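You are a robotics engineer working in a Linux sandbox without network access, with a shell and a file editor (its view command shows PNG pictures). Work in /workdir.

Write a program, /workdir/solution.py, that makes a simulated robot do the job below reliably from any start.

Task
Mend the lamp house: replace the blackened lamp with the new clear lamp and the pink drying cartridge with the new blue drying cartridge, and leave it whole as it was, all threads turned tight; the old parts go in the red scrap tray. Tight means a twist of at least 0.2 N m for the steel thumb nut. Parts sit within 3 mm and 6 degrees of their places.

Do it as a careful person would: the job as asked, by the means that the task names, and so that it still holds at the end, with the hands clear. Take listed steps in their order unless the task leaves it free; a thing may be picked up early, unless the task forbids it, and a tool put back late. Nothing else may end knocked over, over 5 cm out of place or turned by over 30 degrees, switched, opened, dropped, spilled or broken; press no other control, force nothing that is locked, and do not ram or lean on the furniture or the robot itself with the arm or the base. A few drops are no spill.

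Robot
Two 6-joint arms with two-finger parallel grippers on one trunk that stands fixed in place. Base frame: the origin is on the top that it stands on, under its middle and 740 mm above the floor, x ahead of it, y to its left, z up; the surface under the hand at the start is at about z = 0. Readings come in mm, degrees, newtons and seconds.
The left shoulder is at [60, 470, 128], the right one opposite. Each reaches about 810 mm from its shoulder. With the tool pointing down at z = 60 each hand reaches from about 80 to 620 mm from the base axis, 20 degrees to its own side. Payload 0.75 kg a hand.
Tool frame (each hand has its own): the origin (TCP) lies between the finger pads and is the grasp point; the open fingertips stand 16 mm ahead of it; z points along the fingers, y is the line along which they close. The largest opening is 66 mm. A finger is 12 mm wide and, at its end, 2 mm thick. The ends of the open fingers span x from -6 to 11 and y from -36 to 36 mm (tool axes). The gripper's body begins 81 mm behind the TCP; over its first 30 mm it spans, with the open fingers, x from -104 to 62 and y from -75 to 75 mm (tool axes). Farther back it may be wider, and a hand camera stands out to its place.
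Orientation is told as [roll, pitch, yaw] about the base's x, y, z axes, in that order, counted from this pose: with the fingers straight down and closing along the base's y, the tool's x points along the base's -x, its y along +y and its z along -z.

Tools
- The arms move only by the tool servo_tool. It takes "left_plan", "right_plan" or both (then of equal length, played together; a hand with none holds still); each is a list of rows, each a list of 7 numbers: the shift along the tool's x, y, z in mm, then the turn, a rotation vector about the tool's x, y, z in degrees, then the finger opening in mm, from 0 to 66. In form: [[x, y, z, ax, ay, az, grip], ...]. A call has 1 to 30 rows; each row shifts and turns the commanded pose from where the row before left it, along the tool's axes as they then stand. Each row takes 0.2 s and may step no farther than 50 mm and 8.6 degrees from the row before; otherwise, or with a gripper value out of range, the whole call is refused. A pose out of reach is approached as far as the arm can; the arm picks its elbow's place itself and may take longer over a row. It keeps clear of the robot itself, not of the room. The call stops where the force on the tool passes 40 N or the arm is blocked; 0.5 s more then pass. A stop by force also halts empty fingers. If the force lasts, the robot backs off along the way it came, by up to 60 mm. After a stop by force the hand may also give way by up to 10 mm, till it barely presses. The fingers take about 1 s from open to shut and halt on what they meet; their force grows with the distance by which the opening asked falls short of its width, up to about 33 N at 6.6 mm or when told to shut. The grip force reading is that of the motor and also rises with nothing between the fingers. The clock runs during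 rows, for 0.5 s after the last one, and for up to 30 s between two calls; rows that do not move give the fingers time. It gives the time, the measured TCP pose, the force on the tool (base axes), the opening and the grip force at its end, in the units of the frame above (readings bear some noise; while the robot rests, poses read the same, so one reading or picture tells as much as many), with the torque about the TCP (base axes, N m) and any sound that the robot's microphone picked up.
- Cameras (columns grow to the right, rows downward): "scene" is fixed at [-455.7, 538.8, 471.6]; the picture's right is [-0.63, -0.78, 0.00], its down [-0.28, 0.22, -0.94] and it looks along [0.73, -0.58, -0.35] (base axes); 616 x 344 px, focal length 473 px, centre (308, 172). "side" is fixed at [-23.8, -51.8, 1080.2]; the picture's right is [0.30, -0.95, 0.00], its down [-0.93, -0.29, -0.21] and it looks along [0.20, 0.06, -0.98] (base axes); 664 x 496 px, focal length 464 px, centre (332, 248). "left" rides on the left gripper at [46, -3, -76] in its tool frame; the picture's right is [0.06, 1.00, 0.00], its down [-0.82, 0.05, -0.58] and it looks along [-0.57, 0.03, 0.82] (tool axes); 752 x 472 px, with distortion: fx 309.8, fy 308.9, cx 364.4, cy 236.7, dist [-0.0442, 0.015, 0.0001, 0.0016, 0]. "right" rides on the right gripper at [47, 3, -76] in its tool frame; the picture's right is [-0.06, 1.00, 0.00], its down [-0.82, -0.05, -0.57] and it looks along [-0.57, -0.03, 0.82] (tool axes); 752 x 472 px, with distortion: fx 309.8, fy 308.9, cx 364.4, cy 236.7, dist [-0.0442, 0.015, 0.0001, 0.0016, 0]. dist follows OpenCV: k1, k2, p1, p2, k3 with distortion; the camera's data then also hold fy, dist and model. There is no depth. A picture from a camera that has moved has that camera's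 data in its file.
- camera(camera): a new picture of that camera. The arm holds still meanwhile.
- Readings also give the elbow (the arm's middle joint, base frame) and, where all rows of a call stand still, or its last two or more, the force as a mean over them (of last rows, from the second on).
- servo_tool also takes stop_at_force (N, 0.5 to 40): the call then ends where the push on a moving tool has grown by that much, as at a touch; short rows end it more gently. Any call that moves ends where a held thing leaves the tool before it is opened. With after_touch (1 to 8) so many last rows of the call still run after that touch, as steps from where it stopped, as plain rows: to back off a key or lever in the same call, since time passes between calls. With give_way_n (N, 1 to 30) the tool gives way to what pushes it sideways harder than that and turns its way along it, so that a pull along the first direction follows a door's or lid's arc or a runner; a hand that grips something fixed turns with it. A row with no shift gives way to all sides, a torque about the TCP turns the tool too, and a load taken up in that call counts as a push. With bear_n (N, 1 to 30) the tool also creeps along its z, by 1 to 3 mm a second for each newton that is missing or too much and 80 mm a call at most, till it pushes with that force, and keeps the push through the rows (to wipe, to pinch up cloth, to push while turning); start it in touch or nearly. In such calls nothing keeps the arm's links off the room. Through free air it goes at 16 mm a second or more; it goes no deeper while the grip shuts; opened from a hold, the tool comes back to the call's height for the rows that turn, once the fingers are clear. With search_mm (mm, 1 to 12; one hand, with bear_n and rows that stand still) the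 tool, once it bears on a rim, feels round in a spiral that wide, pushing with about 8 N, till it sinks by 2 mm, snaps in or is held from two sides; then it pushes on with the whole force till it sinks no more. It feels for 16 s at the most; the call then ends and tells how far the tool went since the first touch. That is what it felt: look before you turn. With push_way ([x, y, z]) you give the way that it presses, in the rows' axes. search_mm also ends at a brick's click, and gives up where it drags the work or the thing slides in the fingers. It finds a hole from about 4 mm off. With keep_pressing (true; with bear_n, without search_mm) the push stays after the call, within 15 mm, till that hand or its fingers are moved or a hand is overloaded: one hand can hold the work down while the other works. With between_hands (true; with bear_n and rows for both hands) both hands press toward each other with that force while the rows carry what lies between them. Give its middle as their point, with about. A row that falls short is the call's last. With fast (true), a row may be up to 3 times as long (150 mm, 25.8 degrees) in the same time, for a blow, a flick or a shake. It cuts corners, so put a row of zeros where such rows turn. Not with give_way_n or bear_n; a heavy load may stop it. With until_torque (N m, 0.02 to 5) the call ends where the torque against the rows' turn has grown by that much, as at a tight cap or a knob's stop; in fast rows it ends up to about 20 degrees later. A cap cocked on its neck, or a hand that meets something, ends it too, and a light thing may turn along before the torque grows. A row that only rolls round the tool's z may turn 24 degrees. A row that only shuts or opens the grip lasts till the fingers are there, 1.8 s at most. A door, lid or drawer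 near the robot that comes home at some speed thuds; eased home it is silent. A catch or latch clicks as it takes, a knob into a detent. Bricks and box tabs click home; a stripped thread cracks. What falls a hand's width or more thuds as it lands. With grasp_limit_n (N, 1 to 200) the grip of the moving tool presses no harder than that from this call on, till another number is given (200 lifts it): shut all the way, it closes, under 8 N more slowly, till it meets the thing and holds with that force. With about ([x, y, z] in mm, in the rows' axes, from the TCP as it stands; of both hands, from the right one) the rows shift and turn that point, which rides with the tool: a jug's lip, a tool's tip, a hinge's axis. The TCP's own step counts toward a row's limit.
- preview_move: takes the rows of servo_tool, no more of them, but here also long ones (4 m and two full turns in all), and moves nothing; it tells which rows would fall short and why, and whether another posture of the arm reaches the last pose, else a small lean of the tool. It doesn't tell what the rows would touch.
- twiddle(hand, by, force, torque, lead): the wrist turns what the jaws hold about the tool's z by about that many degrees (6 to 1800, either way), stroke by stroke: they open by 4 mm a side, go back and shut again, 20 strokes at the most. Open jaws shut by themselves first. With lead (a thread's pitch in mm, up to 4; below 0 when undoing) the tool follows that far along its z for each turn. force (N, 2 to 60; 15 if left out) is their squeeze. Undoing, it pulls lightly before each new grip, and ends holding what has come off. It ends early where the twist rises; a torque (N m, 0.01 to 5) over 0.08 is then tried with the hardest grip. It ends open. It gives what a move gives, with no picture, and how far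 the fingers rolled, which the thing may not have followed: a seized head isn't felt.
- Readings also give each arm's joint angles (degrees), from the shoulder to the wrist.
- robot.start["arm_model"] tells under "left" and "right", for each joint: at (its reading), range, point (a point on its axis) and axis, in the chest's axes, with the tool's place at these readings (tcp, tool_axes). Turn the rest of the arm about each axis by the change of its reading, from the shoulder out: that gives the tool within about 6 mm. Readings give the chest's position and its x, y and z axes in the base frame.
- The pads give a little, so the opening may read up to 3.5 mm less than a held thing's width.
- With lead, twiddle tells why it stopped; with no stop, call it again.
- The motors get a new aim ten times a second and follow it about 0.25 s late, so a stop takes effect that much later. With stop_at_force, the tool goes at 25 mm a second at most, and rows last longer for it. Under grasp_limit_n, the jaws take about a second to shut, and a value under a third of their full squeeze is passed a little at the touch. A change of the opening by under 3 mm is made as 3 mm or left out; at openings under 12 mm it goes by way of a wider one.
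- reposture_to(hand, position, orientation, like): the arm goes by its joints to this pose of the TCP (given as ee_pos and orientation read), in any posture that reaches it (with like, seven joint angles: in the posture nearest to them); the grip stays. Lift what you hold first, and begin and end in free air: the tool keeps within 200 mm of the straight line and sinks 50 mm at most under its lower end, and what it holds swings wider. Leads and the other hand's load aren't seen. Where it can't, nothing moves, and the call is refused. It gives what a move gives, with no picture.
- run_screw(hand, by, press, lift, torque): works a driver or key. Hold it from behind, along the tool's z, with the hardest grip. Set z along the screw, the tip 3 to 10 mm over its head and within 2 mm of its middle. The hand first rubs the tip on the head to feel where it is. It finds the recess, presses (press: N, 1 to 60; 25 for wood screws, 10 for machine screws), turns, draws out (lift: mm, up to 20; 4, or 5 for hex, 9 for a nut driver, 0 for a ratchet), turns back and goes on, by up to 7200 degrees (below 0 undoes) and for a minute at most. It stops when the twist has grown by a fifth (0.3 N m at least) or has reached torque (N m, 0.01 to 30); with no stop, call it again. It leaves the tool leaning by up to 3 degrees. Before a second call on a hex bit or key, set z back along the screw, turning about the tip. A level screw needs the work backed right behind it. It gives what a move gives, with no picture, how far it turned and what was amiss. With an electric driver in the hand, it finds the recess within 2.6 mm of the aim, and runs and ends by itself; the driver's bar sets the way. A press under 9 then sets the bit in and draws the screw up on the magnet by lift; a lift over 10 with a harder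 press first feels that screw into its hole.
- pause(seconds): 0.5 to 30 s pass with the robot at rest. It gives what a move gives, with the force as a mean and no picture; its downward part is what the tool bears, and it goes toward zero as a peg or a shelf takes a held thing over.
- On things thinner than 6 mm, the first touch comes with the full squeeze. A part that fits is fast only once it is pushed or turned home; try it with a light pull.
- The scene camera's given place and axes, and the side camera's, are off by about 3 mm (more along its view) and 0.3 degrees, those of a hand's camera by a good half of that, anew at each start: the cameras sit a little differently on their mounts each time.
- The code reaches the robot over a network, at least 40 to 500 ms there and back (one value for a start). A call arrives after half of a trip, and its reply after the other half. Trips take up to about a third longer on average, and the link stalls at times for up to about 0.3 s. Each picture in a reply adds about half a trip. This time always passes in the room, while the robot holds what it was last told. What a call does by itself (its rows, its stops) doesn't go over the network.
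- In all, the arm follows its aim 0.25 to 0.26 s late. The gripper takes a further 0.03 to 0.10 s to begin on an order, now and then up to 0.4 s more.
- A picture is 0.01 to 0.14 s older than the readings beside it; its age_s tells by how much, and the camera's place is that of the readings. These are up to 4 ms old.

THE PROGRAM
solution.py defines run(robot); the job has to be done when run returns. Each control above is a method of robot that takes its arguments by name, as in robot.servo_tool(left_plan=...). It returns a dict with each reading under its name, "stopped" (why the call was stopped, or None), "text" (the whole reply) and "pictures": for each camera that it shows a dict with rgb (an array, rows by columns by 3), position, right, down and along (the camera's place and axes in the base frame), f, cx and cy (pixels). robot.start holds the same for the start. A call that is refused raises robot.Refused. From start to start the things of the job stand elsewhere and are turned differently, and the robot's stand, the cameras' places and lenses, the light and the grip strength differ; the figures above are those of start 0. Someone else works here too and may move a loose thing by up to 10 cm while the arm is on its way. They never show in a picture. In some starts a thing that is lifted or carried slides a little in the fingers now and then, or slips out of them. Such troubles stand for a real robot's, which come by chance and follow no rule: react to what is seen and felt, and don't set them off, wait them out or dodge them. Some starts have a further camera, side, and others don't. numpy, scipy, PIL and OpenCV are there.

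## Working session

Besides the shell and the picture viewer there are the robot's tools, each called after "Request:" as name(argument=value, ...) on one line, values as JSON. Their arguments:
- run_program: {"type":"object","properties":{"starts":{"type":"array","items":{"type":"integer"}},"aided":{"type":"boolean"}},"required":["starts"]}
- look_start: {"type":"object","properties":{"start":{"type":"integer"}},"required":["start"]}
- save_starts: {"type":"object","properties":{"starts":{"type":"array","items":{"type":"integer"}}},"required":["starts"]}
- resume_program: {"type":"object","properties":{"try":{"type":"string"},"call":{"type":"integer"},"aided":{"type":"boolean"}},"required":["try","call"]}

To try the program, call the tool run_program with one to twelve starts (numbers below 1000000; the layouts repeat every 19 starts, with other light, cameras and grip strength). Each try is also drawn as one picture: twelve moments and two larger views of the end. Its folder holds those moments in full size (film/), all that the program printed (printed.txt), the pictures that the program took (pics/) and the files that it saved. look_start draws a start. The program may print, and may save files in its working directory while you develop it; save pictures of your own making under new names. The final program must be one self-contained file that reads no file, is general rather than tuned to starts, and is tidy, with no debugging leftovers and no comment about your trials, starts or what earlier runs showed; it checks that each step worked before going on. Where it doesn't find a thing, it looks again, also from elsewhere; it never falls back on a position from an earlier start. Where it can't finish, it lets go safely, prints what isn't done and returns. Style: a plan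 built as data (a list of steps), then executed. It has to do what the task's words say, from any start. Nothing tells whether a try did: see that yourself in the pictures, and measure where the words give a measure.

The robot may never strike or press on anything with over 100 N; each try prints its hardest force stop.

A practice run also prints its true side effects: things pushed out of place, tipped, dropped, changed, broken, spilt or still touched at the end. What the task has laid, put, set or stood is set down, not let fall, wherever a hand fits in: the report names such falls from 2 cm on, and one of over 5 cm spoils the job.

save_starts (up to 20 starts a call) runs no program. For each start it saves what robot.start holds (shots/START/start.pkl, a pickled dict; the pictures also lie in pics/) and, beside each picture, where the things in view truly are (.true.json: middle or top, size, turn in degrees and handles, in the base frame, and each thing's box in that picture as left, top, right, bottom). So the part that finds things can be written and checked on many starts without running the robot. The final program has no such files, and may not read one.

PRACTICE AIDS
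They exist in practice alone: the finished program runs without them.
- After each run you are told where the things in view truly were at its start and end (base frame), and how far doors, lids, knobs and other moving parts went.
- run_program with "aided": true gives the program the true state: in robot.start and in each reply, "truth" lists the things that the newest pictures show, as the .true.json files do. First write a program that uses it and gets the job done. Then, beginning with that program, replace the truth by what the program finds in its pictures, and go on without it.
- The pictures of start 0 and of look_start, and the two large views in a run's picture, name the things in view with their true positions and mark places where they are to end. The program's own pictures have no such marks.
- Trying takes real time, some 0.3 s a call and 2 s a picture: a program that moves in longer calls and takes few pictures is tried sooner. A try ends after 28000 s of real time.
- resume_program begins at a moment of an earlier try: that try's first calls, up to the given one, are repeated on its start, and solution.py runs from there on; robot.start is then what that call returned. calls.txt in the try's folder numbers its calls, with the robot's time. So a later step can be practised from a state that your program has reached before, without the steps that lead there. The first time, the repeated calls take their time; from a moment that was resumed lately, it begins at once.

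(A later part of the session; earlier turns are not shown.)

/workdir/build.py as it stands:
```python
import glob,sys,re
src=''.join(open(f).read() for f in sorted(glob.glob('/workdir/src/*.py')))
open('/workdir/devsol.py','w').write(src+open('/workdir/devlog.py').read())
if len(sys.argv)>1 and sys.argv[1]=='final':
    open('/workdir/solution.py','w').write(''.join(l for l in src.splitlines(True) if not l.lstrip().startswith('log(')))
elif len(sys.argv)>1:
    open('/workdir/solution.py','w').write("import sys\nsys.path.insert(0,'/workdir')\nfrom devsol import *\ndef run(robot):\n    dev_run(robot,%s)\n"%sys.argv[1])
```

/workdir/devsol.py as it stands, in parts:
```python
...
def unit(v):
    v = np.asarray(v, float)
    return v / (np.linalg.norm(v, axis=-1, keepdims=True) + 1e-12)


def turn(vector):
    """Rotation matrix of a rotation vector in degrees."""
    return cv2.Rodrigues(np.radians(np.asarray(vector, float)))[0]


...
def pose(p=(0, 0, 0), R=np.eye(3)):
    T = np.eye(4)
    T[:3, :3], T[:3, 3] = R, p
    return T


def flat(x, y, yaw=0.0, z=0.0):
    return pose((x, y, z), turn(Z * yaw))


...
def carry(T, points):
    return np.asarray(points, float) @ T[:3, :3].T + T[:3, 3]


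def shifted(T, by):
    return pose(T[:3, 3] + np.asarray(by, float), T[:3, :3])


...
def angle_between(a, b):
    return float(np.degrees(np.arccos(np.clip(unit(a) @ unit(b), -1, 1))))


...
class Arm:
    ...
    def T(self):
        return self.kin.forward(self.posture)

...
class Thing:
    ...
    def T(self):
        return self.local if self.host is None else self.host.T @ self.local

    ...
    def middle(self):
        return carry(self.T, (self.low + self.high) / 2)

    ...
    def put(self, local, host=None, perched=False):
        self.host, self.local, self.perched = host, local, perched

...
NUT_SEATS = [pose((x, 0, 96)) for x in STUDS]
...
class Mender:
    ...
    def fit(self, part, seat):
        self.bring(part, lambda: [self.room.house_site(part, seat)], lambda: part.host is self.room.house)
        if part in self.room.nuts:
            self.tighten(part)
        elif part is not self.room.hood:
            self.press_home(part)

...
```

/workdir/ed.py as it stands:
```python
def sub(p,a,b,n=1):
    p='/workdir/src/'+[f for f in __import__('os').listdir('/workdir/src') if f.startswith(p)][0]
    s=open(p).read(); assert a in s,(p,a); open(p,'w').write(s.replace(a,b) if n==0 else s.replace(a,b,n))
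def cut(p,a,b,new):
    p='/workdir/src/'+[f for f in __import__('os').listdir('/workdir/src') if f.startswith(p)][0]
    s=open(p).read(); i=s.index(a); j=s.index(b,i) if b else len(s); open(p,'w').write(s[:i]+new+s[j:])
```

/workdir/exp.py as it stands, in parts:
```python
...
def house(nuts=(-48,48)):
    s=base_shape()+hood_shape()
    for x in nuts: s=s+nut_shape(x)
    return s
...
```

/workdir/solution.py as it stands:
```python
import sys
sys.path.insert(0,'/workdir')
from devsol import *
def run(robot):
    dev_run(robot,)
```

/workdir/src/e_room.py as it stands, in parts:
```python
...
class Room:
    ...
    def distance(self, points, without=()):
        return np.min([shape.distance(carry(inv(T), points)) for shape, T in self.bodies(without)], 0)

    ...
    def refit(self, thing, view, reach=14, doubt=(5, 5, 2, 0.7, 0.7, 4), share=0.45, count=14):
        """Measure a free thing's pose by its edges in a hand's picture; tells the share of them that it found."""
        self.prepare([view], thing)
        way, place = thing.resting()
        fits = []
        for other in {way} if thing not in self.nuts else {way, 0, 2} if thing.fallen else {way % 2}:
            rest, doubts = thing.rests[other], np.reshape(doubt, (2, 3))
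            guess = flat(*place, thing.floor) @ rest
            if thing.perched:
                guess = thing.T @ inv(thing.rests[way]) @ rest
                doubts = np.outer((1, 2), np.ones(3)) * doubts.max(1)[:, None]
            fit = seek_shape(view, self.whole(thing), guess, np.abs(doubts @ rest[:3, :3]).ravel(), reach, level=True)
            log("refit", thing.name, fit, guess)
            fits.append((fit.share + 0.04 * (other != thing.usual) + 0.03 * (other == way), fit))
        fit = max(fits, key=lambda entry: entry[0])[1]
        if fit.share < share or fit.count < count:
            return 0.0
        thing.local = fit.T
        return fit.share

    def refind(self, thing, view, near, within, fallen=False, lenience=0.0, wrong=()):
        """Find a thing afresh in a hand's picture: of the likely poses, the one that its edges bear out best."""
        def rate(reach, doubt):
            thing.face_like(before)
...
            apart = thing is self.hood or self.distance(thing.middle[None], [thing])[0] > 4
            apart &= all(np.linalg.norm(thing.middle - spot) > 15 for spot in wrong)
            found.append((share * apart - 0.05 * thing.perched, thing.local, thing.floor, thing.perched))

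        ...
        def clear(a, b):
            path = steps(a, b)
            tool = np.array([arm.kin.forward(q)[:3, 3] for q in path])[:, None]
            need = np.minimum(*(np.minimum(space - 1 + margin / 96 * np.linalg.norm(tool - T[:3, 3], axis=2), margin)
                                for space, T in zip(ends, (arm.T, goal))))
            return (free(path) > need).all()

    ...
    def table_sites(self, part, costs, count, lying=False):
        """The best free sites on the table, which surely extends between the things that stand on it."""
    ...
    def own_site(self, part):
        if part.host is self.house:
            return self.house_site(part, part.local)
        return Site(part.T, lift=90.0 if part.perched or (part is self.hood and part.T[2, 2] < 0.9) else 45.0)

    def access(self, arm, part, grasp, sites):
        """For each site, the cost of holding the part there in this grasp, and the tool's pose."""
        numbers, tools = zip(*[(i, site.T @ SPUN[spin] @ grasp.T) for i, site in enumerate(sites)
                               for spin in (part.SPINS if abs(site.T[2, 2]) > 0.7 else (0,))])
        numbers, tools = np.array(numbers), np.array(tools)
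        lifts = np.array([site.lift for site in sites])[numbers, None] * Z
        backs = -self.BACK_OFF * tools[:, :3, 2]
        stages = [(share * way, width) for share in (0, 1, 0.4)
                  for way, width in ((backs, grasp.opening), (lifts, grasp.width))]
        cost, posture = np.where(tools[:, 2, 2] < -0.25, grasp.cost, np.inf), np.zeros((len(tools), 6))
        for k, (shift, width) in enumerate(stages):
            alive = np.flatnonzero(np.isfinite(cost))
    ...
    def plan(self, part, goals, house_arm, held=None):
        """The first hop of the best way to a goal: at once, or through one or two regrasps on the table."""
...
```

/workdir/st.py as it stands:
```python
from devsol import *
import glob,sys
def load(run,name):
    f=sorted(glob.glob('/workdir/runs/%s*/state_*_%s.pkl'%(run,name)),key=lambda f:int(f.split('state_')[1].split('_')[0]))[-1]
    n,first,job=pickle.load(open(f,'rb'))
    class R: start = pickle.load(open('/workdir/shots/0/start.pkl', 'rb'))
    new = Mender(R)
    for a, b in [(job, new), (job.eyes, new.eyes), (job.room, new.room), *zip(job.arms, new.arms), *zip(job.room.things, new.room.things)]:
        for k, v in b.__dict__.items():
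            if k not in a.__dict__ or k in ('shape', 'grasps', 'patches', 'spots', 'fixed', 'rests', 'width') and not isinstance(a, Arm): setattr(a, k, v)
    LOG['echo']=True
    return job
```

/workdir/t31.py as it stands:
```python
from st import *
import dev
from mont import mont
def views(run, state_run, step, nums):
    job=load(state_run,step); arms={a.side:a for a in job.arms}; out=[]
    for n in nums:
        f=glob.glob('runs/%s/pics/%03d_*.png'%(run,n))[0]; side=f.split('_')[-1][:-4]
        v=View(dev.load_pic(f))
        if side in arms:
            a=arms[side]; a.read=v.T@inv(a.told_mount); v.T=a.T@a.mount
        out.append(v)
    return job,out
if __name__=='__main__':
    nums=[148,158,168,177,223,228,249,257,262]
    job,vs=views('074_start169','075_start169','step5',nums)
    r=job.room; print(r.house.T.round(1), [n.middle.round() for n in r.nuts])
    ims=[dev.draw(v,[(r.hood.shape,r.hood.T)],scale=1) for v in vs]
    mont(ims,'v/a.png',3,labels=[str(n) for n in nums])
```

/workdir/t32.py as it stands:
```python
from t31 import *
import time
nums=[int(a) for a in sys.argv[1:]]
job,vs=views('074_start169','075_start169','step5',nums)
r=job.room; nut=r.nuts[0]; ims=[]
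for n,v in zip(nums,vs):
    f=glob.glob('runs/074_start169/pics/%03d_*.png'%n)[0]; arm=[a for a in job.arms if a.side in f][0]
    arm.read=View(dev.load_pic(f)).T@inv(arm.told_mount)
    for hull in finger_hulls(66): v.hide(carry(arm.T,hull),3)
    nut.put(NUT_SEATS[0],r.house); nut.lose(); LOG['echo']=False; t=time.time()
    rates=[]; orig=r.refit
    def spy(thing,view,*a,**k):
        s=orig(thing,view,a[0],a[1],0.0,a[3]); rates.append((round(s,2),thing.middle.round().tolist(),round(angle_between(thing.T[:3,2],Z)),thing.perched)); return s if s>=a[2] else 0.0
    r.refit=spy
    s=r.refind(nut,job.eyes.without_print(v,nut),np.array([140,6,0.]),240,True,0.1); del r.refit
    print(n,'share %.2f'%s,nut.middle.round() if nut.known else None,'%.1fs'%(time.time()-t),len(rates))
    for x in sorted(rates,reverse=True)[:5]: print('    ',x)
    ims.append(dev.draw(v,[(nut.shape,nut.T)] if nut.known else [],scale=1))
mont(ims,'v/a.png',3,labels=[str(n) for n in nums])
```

View /workdir/v/a.png

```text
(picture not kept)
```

```bash
cd /workdir && python3 - <<'EOF'
from ed import sub
sub('e', '''        A nut may also lean there in any direction, which its colours do not tell."""
''', '''        On the hood, a nut may also lean against a stud from any side."""
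''')
sub('e', '''        poses, middle = [T for _, T in sorted(found, key=lambda entry: -entry[0])[:12]], Z * thing.high[2] / 2
        for spot in [carry(T, middle) for T in poses if thing in self.nuts and T[2, 2] > 0.9][:3]:
            poses += [pose(spot + 4 * Z, turn(Z * yaw) @ turn(Y * tilt)) @ pose(-middle)
                      for yaw, tilt in product(range(0, 360, 45), (35, 145))]
        return poses
''', '''        leaning = [self.house.T @ seat @ flat(0, 0, yaw) @ pose((6, 0, 6), turn(Y * 35))
                   for seat, yaw in product(NUT_SEATS, range(0, 360, 45))
                   if thing in self.nuts and self.hood.host is self.house]
        return ([T for _, T in sorted(found, key=lambda entry: -entry[0])[:12]]
                + [T for T in leaning if np.linalg.norm(T[:2, 3] - near[:2]) < within])
''')
sub('e', '''            share = self.refit(thing, view, reach, (doubt, doubt, 2, 0.7, 0.7, 9), thing.sure - lenience, 35)
''', '''            needed = thing.sure - lenience + 0.14 * (thing.perched and thing in self.nuts)
            share = self.refit(thing, view, reach, (doubt, doubt, 2, 0.7, 0.7, 9), needed, 35)
''')
EOF
python3 build.py && python3 t32.py 177 193 228 249 251 257
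```

```text
177 share 0.00 None 10.0s 24
     (0.96, [158.0, 100.0, 104.0], 1, True)
     (0.96, [158.0, 100.0, 104.0], 0, True)
     (0.95, [158.0, 100.0, 104.0], 1, True)
     (0.95, [158.0, 100.0, 104.0], 0, True)
     (0.94, [158.0, 100.0, 104.0], 0, True)
193 share 0.92 [135.  14. 107.] 10.5s 24
     (1.0, [161.0, 99.0, 103.0], 15, True)
     (1.0, [160.0, 99.0, 103.0], 15, True)
     (0.97, [135.0, 14.0, 107.0], 48, True)
     (0.95, [136.0, 15.0, 105.0], 34, True)
     (0.94, [137.0, 15.0, 105.0], 35, True)
228 share 0.94 [133.   9. 100.] 9.1s 22
     (0.99, [133.0, 10.0, 101.0], 45, True)
     (0.99, [133.0, 9.0, 101.0], 43, True)
     (0.99, [133.0, 9.0, 100.0], 42, True)
     (0.99, [133.0, 9.0, 100.0], 42, True)
     (0.95, [159.0, 101.0, 104.0], 1, True)
249 share 0.92 [136.  13. 110.] 8.0s 22
     (1.0, [160.0, 103.0, 102.0], 15, True)
     (1.0, [160.0, 103.0, 99.0], 16, True)
     (1.0, [159.0, 103.0, 103.0], 17, True)
     (0.97, [159.0, 100.0, 105.0], 0, True)
     (0.97, [136.0, 13.0, 110.0], 59, True)
251 share 0.81 [134.  12. 105.] 11.2s 24
     (0.86, [134.0, 12.0, 105.0], 58, True)
     (0.84, [197.0, 118.0, 8.0], 0, False)
     (0.83, [159.0, 100.0, 104.0], 3, True)
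     (0.82, [159.0, 100.0, 105.0], 2, True)
     (0.81, [159.0, 100.0, 105.0], 2, True)
257 share 0.85 [136.  15. 107.] 8.1s 21
     (0.9, [136.0, 15.0, 107.0], 49, True)
     (0.87, [137.0, 14.0, 107.0], 56, True)
     (0.77, [165.0, 96.0, 104.0], 45, True)
     (0.59, [156.0, 102.0, 115.0], 45, True)
     (0.54, [269.0, -134.0, 10.0], 180, False)
```

View /workdir/v/a.png

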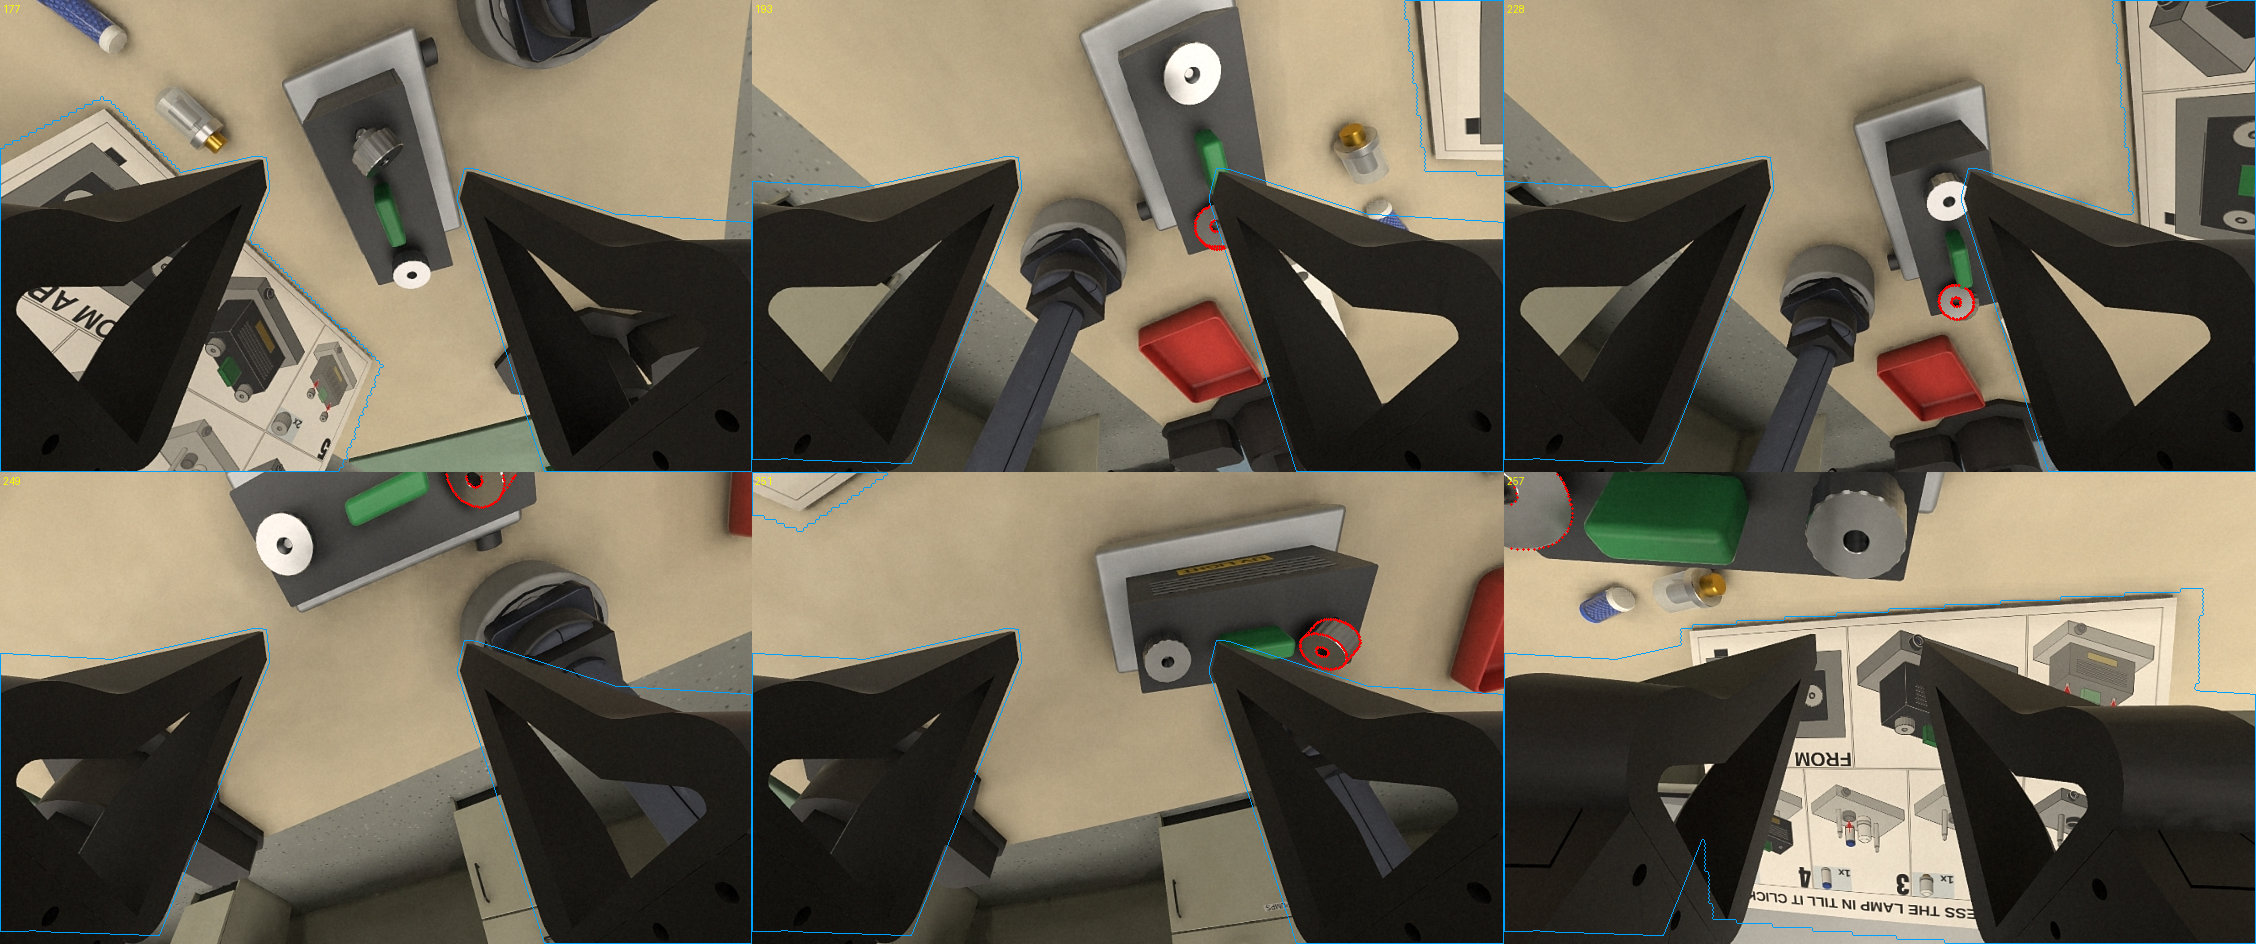

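```bash
cd /workdir && python3 - <<'EOF'
from ed import sub
sub('e', 'pose((6, 0, 6), turn(Y * 35))', 'pose((4, 0, 6), turn(Y * 45))')
EOF
python3 build.py && python3 t32.py 177 251 | cut -c1-70; python3 build.py "stop=6,state='/workdir/runs/075_start169/state_70_step5.pkl',fix=slipped(7),n=144"
```

```text
177 share 0.00 None 9.4s 24
     (0.95, [158.0, 100.0, 104.0], 1, True)
     (0.95, [158.0, 100.0, 104.0], 0, True)
     (0.78, [138.0, 17.0, 99.0], 60, True)
     (0.69, [159.0, 106.0, 103.0], 97, True)
     (0.62, [158.0, 105.0, 105.0], 122, True)
251 share 0.81 [134.  12. 105.] 10.7s 24
     (0.86, [134.0, 12.0, 105.0], 58, True)
     (0.84, [197.0, 118.0, 8.0], 0, False)
     (0.83, [134.0, 12.0, 105.0], 58, True)
     (0.77, [147.0, 107.0, 105.0], 57, True)
     (0.7, [153.0, 101.0, 107.0], 53, True)
```

Request:
resume_program(try="runs/074_start169", call=144, aided=true)

```text
start 169: the program ran to its end; ended at 727 s after 111 calls; force stops 0; side effects: none; picture: runs/076_start169/film.png
truly, at the start (base frame, mm): lamp house base middle [142.0, 55.0, 52.0], turned -100.0 degrees; lamp hood middle [147.0, 54.0, 75.0], turned -100.0 degrees; blue drying cartridge middle [275.0, -144.0, 10.0], turned 106.0 degrees; clear lamp middle [262.0, -52.0, 14.0], turned 1.0 degrees; steel thumb nut middle [155.0, 101.0, 104.0], turned -100.0 degrees; steel thumb nut middle [138.0, 7.0, 104.0], turned -100.0 degrees; lamp scrap top [30.0, -240.0, 4.0], turned -90.0 degrees; leaflet middle [413.0, 112.0, 133.0], turned -88.0 degrees; spares holder middle [180.0, -240.0, 10.0], turned -90.0 degrees; red scrap tray middle [30.0, -240.0, 15.0], turned -90.0 degrees
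truly, at the end (base frame, mm): lamp house base middle [141.0, 55.0, 52.0], turned -101.0 degrees; lamp hood middle [146.0, 54.0, 75.0], turned -101.0 degrees; blue drying cartridge middle [275.0, -144.0, 10.0], turned 106.0 degrees; clear lamp middle [262.0, -52.0, 14.0], turned 1.0 degrees; steel thumb nut middle [155.0, 102.0, 104.0], turned -101.0 degrees; steel thumb nut middle [134.0, 15.0, 109.0], turned -10.0 degrees; lamp scrap top [30.0, -240.0, 4.0], turned -90.0 degrees; leaflet middle [413.0, 112.0, 133.0], turned -88.0 degrees; spares holder middle [180.0, -240.0, 10.0], turned -90.0 degrees; red scrap tray middle [30.0, -240.0, 15.0], turned -90.0 degrees
take off a thumb nut: the thumb nut is not to be seen
take off a thumb nut: there is no way to carry the thumb nut there
take off a thumb nut: there is no way to carry the thumb nut there
take off a thumb nut: there is no way to carry the thumb nut there
take off a thumb nut: there is no way to carry the thumb nut there
take off a thumb nut: there is no way to carry the thumb nut there
take off a thumb nut: there is no way to carry the thumb nut there
take off a thumb nut: there is no way to carry the thumb nut there
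FAILED 5 take off a thumb nut
calls 255 wall 477 cpu 213
```

```bash
cd /workdir && grep -v "^\[[0-9]*|[0-9]*\] search" runs/076_start169/log.txt | awk '!/refit/ || /fit 0\.[789]|fit 1/' | cut -c1-170 | awk 'NR<=12 || /HITCH|plan/ || NR%9==0' | head -70
```

```text
[146|] STEP 5 take off a thumb nut cpu 0 wall 0
[150|180] refit thumb nut fit 1.00/25 [-1.4 19.7  0.6] [ 0. -0.  0.] @[121.5 110.3  16.4] T:err[-33.5   8.3 -96.1] tilt 180.0/0
[150|180] refit thumb nut fit 0.77/125 [ 3.3 -1.7 -4.8] [12.4 13.8 -0. ] @[139.6   9.5  96.2] T:err[ 3.   1.4 -8.5] tilt 59.8/60
[150|180] refit thumb nut fit 0.70/26 [  2.   -0.6 -10.8] [22.8 -6.8 -0.2] @[159.6  98.9  93. ] T:err[ 4.6  2.7 -4.8] tilt 43.2/0
[152|183] refit thumb nut fit 0.74/107 [ 6.5 -1.7 -7.6] [12.4  9.7  0. ] @[139.4   9.8  92. ] T:err[  3.1   1.4 -12.2] tilt 55.8/60
[165|198] refit thumb nut fit 0.98/79 [-2.6  5.6 -3.5] [-11.1   6.6   0. ] @[134.3   6.8 101.4] T:err[-0.1 -1.4 -2.4] tilt 52.5/60
[165|198] refit thumb nut fit 0.97/78 [-1.6  2.3  0.1] [18.6  9.1  0. ] @[136.3   7.3 103.2] T:err[ 0.8 -0.8 -1.1] tilt 56.5/60
[165|198] refit thumb nut fit 0.99/74 [ 1.5  0.2 -4.1] [40.3 -9.9  0.6] @[137.7   6.3  98. ] T:err[ 1.2 -2.6 -5.6] tilt 50.3/60
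[165|198] refit thumb nut fit 0.73/64 [9.1 7.7 6. ] [-15.5 -15.8   0. ] @[140.   15.5 116.2] T:err[1.5 0.1 0. ] tilt 147.7/60
[165|198] refit thumb nut fit 1.00/96 [ -0.5  -0.8 -10.1] [ -4.6 -30.4   0.2] @[158.   96.8  95.2] T:err[ 2.7 -3.  -0.6] tilt 15.2/0
[165|198] refit thumb nut fit 0.89/24 [-0.6 -3.  13.9] [-9.6  4.4  0. ] @[162.  106.3 103.8] T:err[ 4.5 -1.7 -5.7] tilt 129.9/0
[165|198] refit thumb nut fit 0.81/113 [ -3.7   0.5 -10.4] [  2.3 -19.4   0.2] @[160.8  95.2  97.3] T:err[ 4.  -3.6  1. ] tilt 25.6/0
[165|198] refit thumb nut fit 1.00/24 [-2.6  1.6 12. ] [10.8 -5.7  0.1] @[164.4  93.6 103.7] T:err[ 5.2 -4.9 -6.8] tilt 139.5/0
[169|203] refit thumb nut fit 0.92/35 [-0.3 -9.5 -6.3] [-9.8 -0.5 -0. ] @[136.1  28.6 118.2] T:err[4.2 7.9 3.3] tilt 134.6/60
[222|263] HITCH the thumb nut is not to be seen
[228|269] refit thumb nut fit 0.88/142 [ 1.3  4.  -3.3] [19.7  9.9 -0. ] @[135.1   6.   98.7] T:err[-0.3 -1.9 -5.7] tilt 57.6/60
[232|273] plan thumb nut None inf
[232|273] plan thumb nut None inf
[232|273] plan thumb nut None inf
[234|275] HITCH there is no way to carry the thumb nut there
[236|277] plan thumb nut None inf
[236|277] plan thumb nut None inf
[236|277] plan thumb nut None inf
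[238|279] refit thumb nut fit 0.72/143 [-1.1  0.4 -3.9] [ 0.7  0.4 -0. ] @[131.2  23.4 107.6] T:err[-1.1  1.5 -6. ] tilt 122.9/60
[238|279] HITCH there is no way to carry the thumb nut there
[240|281] plan thumb nut None inf
[240|281] plan thumb nut None inf
[240|281] plan thumb nut None inf
[241|282] HITCH there is no way to carry the thumb nut there
[243|284] plan thumb nut None inf
[243|284] plan thumb nut None inf
[243|284] plan thumb nut None inf
[245|286] HITCH there is no way to carry the thumb nut there
[247|288] plan thumb nut None inf
[247|288] plan thumb nut None inf
[247|288] plan thumb nut None inf
[248|289] HITCH there is no way to carry the thumb nut there
[250|291] plan thumb nut None inf
[250|291] plan thumb nut None inf
[250|291] plan thumb nut None inf
[251|292] refit thumb nut fit 0.93/156 [ 0.9 -0.2 -0.6] [-0.5 -0.3 -0. ] @[135.4   6.1  95.2] T:err[-0.2 -2.  -9.1] tilt 56.7/60
[251|292] HITCH there is no way to carry the thumb nut there
[253|294] plan thumb nut None inf
[253|294] plan thumb nut None inf
[253|294] plan thumb nut None inf
[255|296] refit lamp house fit 0.96/217 [-0.1  0.1 -0.7] [ 0.2 -0.   0.1] @[147.8  54.1  -0.7]
[255|296] HITCH there is no way to carry the thumb nut there
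```

```bash
cd /workdir && cat > t33.py <<'EOF'
from st import *
job=load('076_start169','end'); r=job.room; nut=r.nuts[0]
print(nut.T.round(2), nut.middle, nut.perched, r.troubles and len(r.troubles))
T0=nut.T.copy(); r.troubles.clear()
for dz in (0,5,9):
    nut.local=shifted(T0,Z*dz)
    for slack in (0,2):
        r.slack=slack
        ok=[(a.side,round(angle_between(-g.T[:3,2],Z)),round(g.cost,1),round(float(r.access(a,nut,g,[r.own_site(nut)])[0][0]),1)) for a in job.arms for g in nut.grasps]
        print(dz,slack,[o for o in ok if np.isfinite(o[3])])
    sites=r.table_sites(nut,lambda s: np.linalg.norm(s-r.house.middle,axis=1)/60,60)
    r.plan(nut,sites,job.hand)
EOF
python3 t33.py; sed -n '/^class Shape/,/def _silhouettes/p' src/b_vision.py
```

```text
[[ -0.3  -0.9  -0.2 135.5]
 [  0.5  -0.3   0.8   6. ]
 [ -0.8   0.2   0.6  96. ]
 [  0.    0.    0.    1. ]] [133.9  12.9 100.6] True []
0 0 []
0 2 []
 plan thumb nut None inf
5 0 []
5 2 []
 plan thumb nut None inf
9 0 []
9 2 []
 plan thumb nut None inf
class Shape:
    """The edges of a thing in its own frame, and the solids that may hide them."""

    KINDS = ("fixed", "rims", "rods", "boxes", "blocks", "drums", "glasses")

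    def __init__(self, step=2.5):
        self.step = step
        for name in self.KINDS:
            setattr(self, name, [])

    def __add__(self, other):
        both = Shape(self.step)
        for name in self.KINDS:
            setattr(both, name, getattr(self, name) + getattr(other, name))
        return both

    def moved(self, by):
        x, y, z = by = np.asarray(by, float)
        new = Shape(self.step)
        new.fixed = [rows + np.r_[by, np.zeros(7)] for rows in self.fixed]
        new.rims = [(centre + by, *rest) for centre, *rest in self.rims]
        for name in ("rods", "drums", "glasses"):
            setattr(new, name, [(a + x, b + y, c + z, d + z, *rest) for a, b, c, d, *rest in getattr(self, name)])
        for name in ("boxes", "blocks"):
            setattr(new, name, [(low + by, high + by, *rest) for low, high, *rest in getattr(self, name)])
        return new

    def distance(self, points):
        """How far points are from the solids, up to FAR; below 0 inside."""
        drums = self.drums + self.glasses
        bounds = np.array(self.blocks + [((x - r, y - r, z0), (x + r, y + r, z1)) for x, y, z0, z1, r in drums])
        near = ((points > bounds.min((0, 1)) - FAR) & (points < bounds.max((0, 1)) + FAR)).all(-1)
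        p, result = points[near], np.full(points.shape[:-1], FAR)
        parts = [np.abs(p - (low + high) / 2) - (high - low) / 2 for low, high in self.blocks]
        parts += [np.c_[np.hypot(p[:, 0] - x, p[:, 1] - y) - r, np.abs(p[:, 2] - (z0 + z1) / 2) - (z1 - z0) / 2]
                  for x, y, z0, z1, r in drums]
        result[near] = np.min([np.linalg.norm(np.maximum(d, 0), axis=1) + np.minimum(d.max(1), 0) for d in parts], 0)
        return np.minimum(result, FAR)

    def _rows(self, points, along, out, tone):
        points = np.asarray(points, float)
        fill = np.ones((len(points), 1))
        return np.c_[points, fill * along, fill * out, fill * TONE_NAMES.index(tone)]

    def _line(self, a, b, out, tone):
        a, b = np.asarray(a, float), np.asarray(b, float)
        n = max(2, int(np.linalg.norm(b - a) / self.step))
        return self._rows(a + np.outer((np.arange(n) + 0.5) / n, b - a), unit(b - a), np.asarray(out, float), tone)

    def line(self, a, b, out, tone):
        self.fixed.append(self._line(a, b, out, tone))
        return self

    def _spokes(self, radius):
        n = max(14, int(2 * np.pi * radius / self.step * 1.5))
        t = np.arange(n) * 2 * np.pi / n
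        return np.c_[np.cos(t), np.sin(t), 0 * t]

    def ring(self, x, y, z, radius, tone):
        """The border of a level disc."""
        out = self._spokes(radius)
        self.fixed.append(self._rows((x, y, z) + radius * out, np.cross(Z, out), out, tone))
        return self

    def rim(self, x, y, z, radius, way, tone, band=False):
        """The outline of a cylinder's upper (way 1) or lower (-1) end; with band, a line round its flank."""
        self.rims.append((np.array([x, y, z], float), radius, way, tone, band))
        return self

    def rod(self, x, y, z0, z1, radius, tone=None, clear=False):
        """An upright cylinder; with a tone, its two flanks are edges; a clear one hides nothing."""
        if tone:
            self.rods.append((x, y, z0, z1, radius, tone))
        (self.glasses if clear else self.drums).append((x, y, z0, z1, radius))
        return self

    def box(self, low, high, tone=None, fillet=0.0, solid=True):
        """A box; with a tone, its silhouette is an edge."""
        low, high = np.asarray(low, float), np.asarray(high, float)
        if tone:
            self.boxes.append((low, high, tone, fillet))
        if solid:
            self.blocks.append((low + 0.6 * fillet, high - 0.6 * fillet))
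        return self

    def _silhouettes(self, eye):
```

```bash
cd /workdir && python3 - <<'EOF'
from ed import sub
sub('e', 'for spin in (part.SPINS if abs(site.T[2, 2]) > 0.7 else (0,))])', 'for spin in (part.SPINS if site.T[2, 0] < 0.95 else (0,))])')
sub('e', '''        thing.local = fit.T
        return fit.share
''', '''        thing.local = fit.T
        if thing.perched and isinstance(thing, Part):
            self.unsink(thing, view)
        return fit.share

    def unsink(self, part, view):
        """One picture tells distances badly: slide a perched part toward the camera till it is out of its support."""
        skin = carry(part.T, np.vstack(list(part.spots.groups.values()))[:, :3])
        lifts = np.outer(range(13), unit(view.eye - part.middle))
        space = self.distance(skin + lifts[:, None], [part]).min(1)
        part.local = shifted(part.T, lifts[np.argmax(np.minimum(space, 1) - np.arange(13) / 10)])
''')
EOF
python3 build.py && python3 t33.py && python3 t32.py 177 193 228 249 251 257 | grep share
```

```text
[[ -0.3  -0.9  -0.2 135.5]
 [  0.5  -0.3   0.8   6. ]
 [ -0.8   0.2   0.6  96. ]
 [  0.    0.    0.    1. ]] [133.9  12.9 100.6] True []
0 0 [('left', 60, 3.7, 10.0), ('right', 60, 3.7, 11.7), ('right', 60, 3.0, 9.4)]
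0 2 [('left', 45, 1.2, 8.5), ('left', 60, 3.7, 10.0), ('right', 45, 1.2, 10.8), ('right', 45, 0.5, 8.4), ('right', 60, 3.7, 11.7), ('right', 60, 3.0, 9.4)]
 plan thumb nut right g45 c0.5->[ 90. -90.   0.] 11.48
5 0 [('left', 45, 1.2, 3.0), ('left', 28, 3.7, 6.8), ('left', 60, 3.7, 5.2), ('right', 45, 1.2, 5.3), ('right', 45, 0.5, 3.5), ('right', 60, 3.7, 6.9), ('right', 60, 3.0, 4.5), ('right', 120, 3.7, 10.1), ('right', 120, 3.0, 9.1)]
5 2 [('left', 45, 1.2, 3.0), ('left', 28, 3.7, 6.8), ('left', 28, 3.0, 14.3), ('left', 60, 3.7, 5.2), ('right', 45, 1.2, 5.3), ('right', 45, 0.5, 3.5), ('right', 60, 3.7, 6.9), ('right', 60, 3.0, 4.5), ('right', 120, 3.7, 10.1), ('right', 120, 3.0, 9.1)]
 plan thumb nut left g45 c1.2->[ 30. 150.   0.] 6.23
9 0 [('left', 45, 1.2, 2.0), ('left', 28, 3.7, 5.8), ('left', 60, 3.7, 4.3), ('right', 45, 1.2, 4.4), ('right', 45, 0.5, 2.5), ('right', 60, 3.7, 5.3), ('right', 60, 3.0, 3.7), ('right', 120, 3.7, 6.5), ('right', 120, 3.0, 5.8)]
9 2 [('left', 45, 1.2, 2.0), ('left', 28, 3.7, 5.8), ('left', 28, 3.0, 13.3), ('left', 60, 3.7, 4.3), ('right', 45, 1.2, 4.4), ('right', 45, 0.5, 2.5), ('right', 60, 3.7, 5.3), ('right', 60, 3.0, 3.7), ('right', 120, 3.7, 6.5), ('right', 120, 3.0, 5.8), ('right', 90, 5.0, 14.3), ('right', 90, 5.0, 14.0), ('right', 90, 5.0, 14.1), ('right', 90, 5.0, 13.9)]
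 plan thumb nut left g45 c1.2->[ 30. 150.   0.] 5.23
177 share 0.73 [136.  13. 109.] 12.5s 24
193 share 0.94 [135.  14. 109.] 13.2s 24
228 share 0.94 [134.  18. 108.] 11.1s 22
249 share 0.91 [136.  13. 110.] 10.4s 22
251 share 0.81 [136.  14. 109.] 14.7s 24
257 share 0.85 [136.  16. 108.] 9.8s 21
```

```bash
cd /workdir && python3 build.py "stop=6,state='/workdir/runs/075_start169/state_70_step5.pkl',fix=slipped(7),n=144"
```

```text
(no output)
```

Request:
resume_program(try="runs/074_start169", call=144, aided=true)

```text
start 169: the program ran to its end; ended at 411 s after 37 calls; force stops 0; side effects: none; picture: runs/077_start169/film.png
truly, at the start (base frame, mm): lamp house base middle [142.0, 55.0, 52.0], turned -100.0 degrees; lamp hood middle [147.0, 54.0, 75.0], turned -100.0 degrees; blue drying cartridge middle [275.0, -144.0, 10.0], turned 106.0 degrees; clear lamp middle [262.0, -52.0, 14.0], turned 1.0 degrees; steel thumb nut middle [155.0, 101.0, 104.0], turned -100.0 degrees; steel thumb nut middle [138.0, 7.0, 104.0], turned -100.0 degrees; lamp scrap top [30.0, -240.0, 4.0], turned -90.0 degrees; leaflet middle [413.0, 112.0, 133.0], turned -88.0 degrees; spares holder middle [180.0, -240.0, 10.0], turned -90.0 degrees; red scrap tray middle [30.0, -240.0, 15.0], turned -90.0 degrees
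truly, at the end (base frame, mm): lamp house base middle [141.0, 55.0, 52.0], turned -101.0 degrees; lamp hood middle [146.0, 54.0, 75.0], turned -101.0 degrees; blue drying cartridge middle [275.0, -144.0, 10.0], turned 106.0 degrees; clear lamp middle [262.0, -52.0, 14.0], turned 1.0 degrees; steel thumb nut middle [155.0, 102.0, 104.0], turned -101.0 degrees; steel thumb nut middle [-4.0, 239.0, 9.0], turned -71.0 degrees; lamp scrap top [30.0, -240.0, 4.0], turned -90.0 degrees; spares holder middle [180.0, -240.0, 10.0], turned -90.0 degrees; leaflet middle [413.0, 112.0, 133.0], turned -88.0 degrees; red scrap tray middle [30.0, -240.0, 15.0], turned -90.0 degrees
calls 181 wall 103 cpu 40
```

```bash
cd /workdir && cut -c1-200 runs/074_start159/printed.txt | head -8; ls runs/075_start159/state_*step1[45]*; sed -n '625,650p' runs/074_start159/calls.txt | tr '\n' ';'; wc -l runs/074_start159/calls.txt; python3 - <<'EOF'
from st import *
job=load('075_start159','step14'); r=job.room
for t in r.things: print(t.name, t.middle.round() if t.known else None, t.host and t.host.name)
print(job.hand.side)
EOF
ls runs/074_start159/pics | grep png | tail -60 | tr '\n' ' '
```

```text
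put on and tighten a thumb nut: the lamp house is not where it was
put on and tighten a thumb nut: the lamp house is not where it was
put on and tighten a thumb nut: the lamp house is not where it was
put on and tighten a thumb nut: the lamp house is not where it was
put on and tighten a thumb nut: the lamp house is not where it was
put on and tighten a thumb nut: the lamp house is not where it was
put on and tighten a thumb nut: the lamp house is not where it was
put on and tighten a thumb nut: the lamp house is not where it was
runs/075_start159/state_591_step14.pkl
runs/075_start159/state_729_step15.pkl
625 1150.1 s servo_tool;626 1151.3 s servo_tool;627 1152.5 s servo_tool;628 1153.7 s servo_tool;629 1153.8 s camera;630 1155.3 s servo_tool;631 1155.5 s camera;632 1157.2 s servo_tool;633 1158.4 s servo_tool;634 1162.4 s servo_tool;635 1165.0 s servo_tool;636 1167.6 s servo_tool;637 1169.2 s servo_tool;638 1173.0 s servo_tool;639 1174.3 s servo_tool;640 1175.5 s servo_tool;641 1176.7 s servo_tool;642 1177.9 s servo_tool;643 1178.0 s camera;644 1179.5 s camera;645 1179.7 s camera;646 1183.2 s servo_tool;647 1183.3 s camera;648 1186.1 s servo_tool;649 1186.2 s camera;650 1188.0 s servo_tool;736 runs/074_start159/calls.txt
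leaflet [-241.   -7.    4.] None
tray [ 70. 241.  15.] None
lamp house [  24. -168.   48.] None
holder [-79. 241.  11.] None
blue cartridge [  30. -148.   54.] lamp house
clear lamp [  19. -185.   59.] lamp house
hood [  24. -168.   63.] lamp house
thumb nut [ 150. -241.    8.] None
thumb nut [  91. -302.    8.] None
blackened lamp [ 73. 202.  18.] None
pink cartridge [ 69. 278.  14.] None
right
603_scene.png 604_side.png 607_right.png 612_right.png 615_right.png 618_right.png 621_right.png 623_right.png 638_right.png 639_scene.png 640_side.png 643_right.png 647_right.png 650_right.png 653_right.png 657_right.png 659_right.png 666_right.png 673_right.png 675_right.png 688_right.png 689_scene.png 690_side.png 692_right.png 694_right.png 698_right.png 703_right.png 704_scene.png 705_side.png 707_right.png 709_right.png 713_right.png 720_right.png 721_scene.png 722_side.png 724_right.png 726_right.png 730_right.png 734_right.png 735_scene.png 736_side.png 738_right.png 740_right.png 744_right.png 745_scene.png 746_side.png 748_right.png 750_right.png 754_right.png 758_right.png 759_scene.png 760_side.png 762_right.png 764_right.png 768_right.png 769_scene.png 770_side.png 772_right.png 774_right.png 778_right.png 
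```

```bash
cd /workdir && cat >> devlog.py <<'EOF'
def believed_on(index):
    def fix(job):
        nut = job.room.nuts[index]; nut.grasp = nut.grasps[0]; nut.put(shifted(NUT_SEATS[index], Z * 5.3), job.room.house); job.hand.grip = 33.0
    return fix
EOF
python3 build.py "stop=15,state='/workdir/runs/075_start159/state_591_step14.pkl',fix=believed_on(0),n=642"
```

```text
(no output)
```

Request:
resume_program(try="runs/074_start159", call=642, aided=true)

```text
start 159: the program ran to its end; ended at 2906 s after 477 calls; force stops 0; side effects: none; picture: runs/078_start159/film.png
truly, at the start (base frame, mm): lamp house base middle [28.0, -171.0, 52.0], turned 73.0 degrees; lamp hood middle [24.0, -170.0, 75.0], turned 73.0 degrees; blue drying cartridge middle [117.0, 8.0, 10.0], turned -109.0 degrees; clear lamp middle [-109.0, 11.0, 14.0], turned -116.0 degrees; steel thumb nut middle [10.0, -216.0, 104.0], turned 73.0 degrees; steel thumb nut middle [38.0, -124.0, 104.0], turned 73.0 degrees; lamp scrap top [70.0, 240.0, 4.0], turned 90.0 degrees
truly, at the end (base frame, mm): lamp house base middle [29.0, -174.0, 52.0], turned 72.0 degrees; lamp hood middle [24.0, -171.0, 75.0], turned 72.0 degrees; steel thumb nut middle [-203.0, -327.0, 13.0], turned -12.0 degrees; steel thumb nut middle [89.0, -305.0, 9.0], turned 16.0 degrees; blackened lamp middle [74.0, 202.0, 18.0], turned 169.0 degrees; pink drying cartridge middle [71.0, 276.0, 14.0], turned -179.0 degrees; lamp scrap top [71.0, 240.0, 4.0], turned 90.0 degrees; leaflet middle [-319.0, -20.0, 133.0], turned 94.0 degrees; spares holder middle [-80.0, 240.0, 10.0], turned 90.0 degrees; red scrap tray middle [71.0, 240.0, 15.0], turned 90.0 degrees
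put on and tighten a thumb nut: the lamp house is not where it was
put on and tighten a thumb nut: the thumb nut is no longer on the lamp house
put on and tighten a thumb nut: the thumb nut is not to be seen
put on and tighten a thumb nut: the thumb nut is not to be seen
put on and tighten a thumb nut: the thumb nut is not where it was
put on and tighten a thumb nut: the thumb nut is not to be seen
put on and tighten a thumb nut: the thumb nut is not to be seen
put on and tighten a thumb nut: the thumb nut is not where it was
FAILED 14 put on and tighten a thumb nut
calls 1119 wall 1794 cpu 845
```

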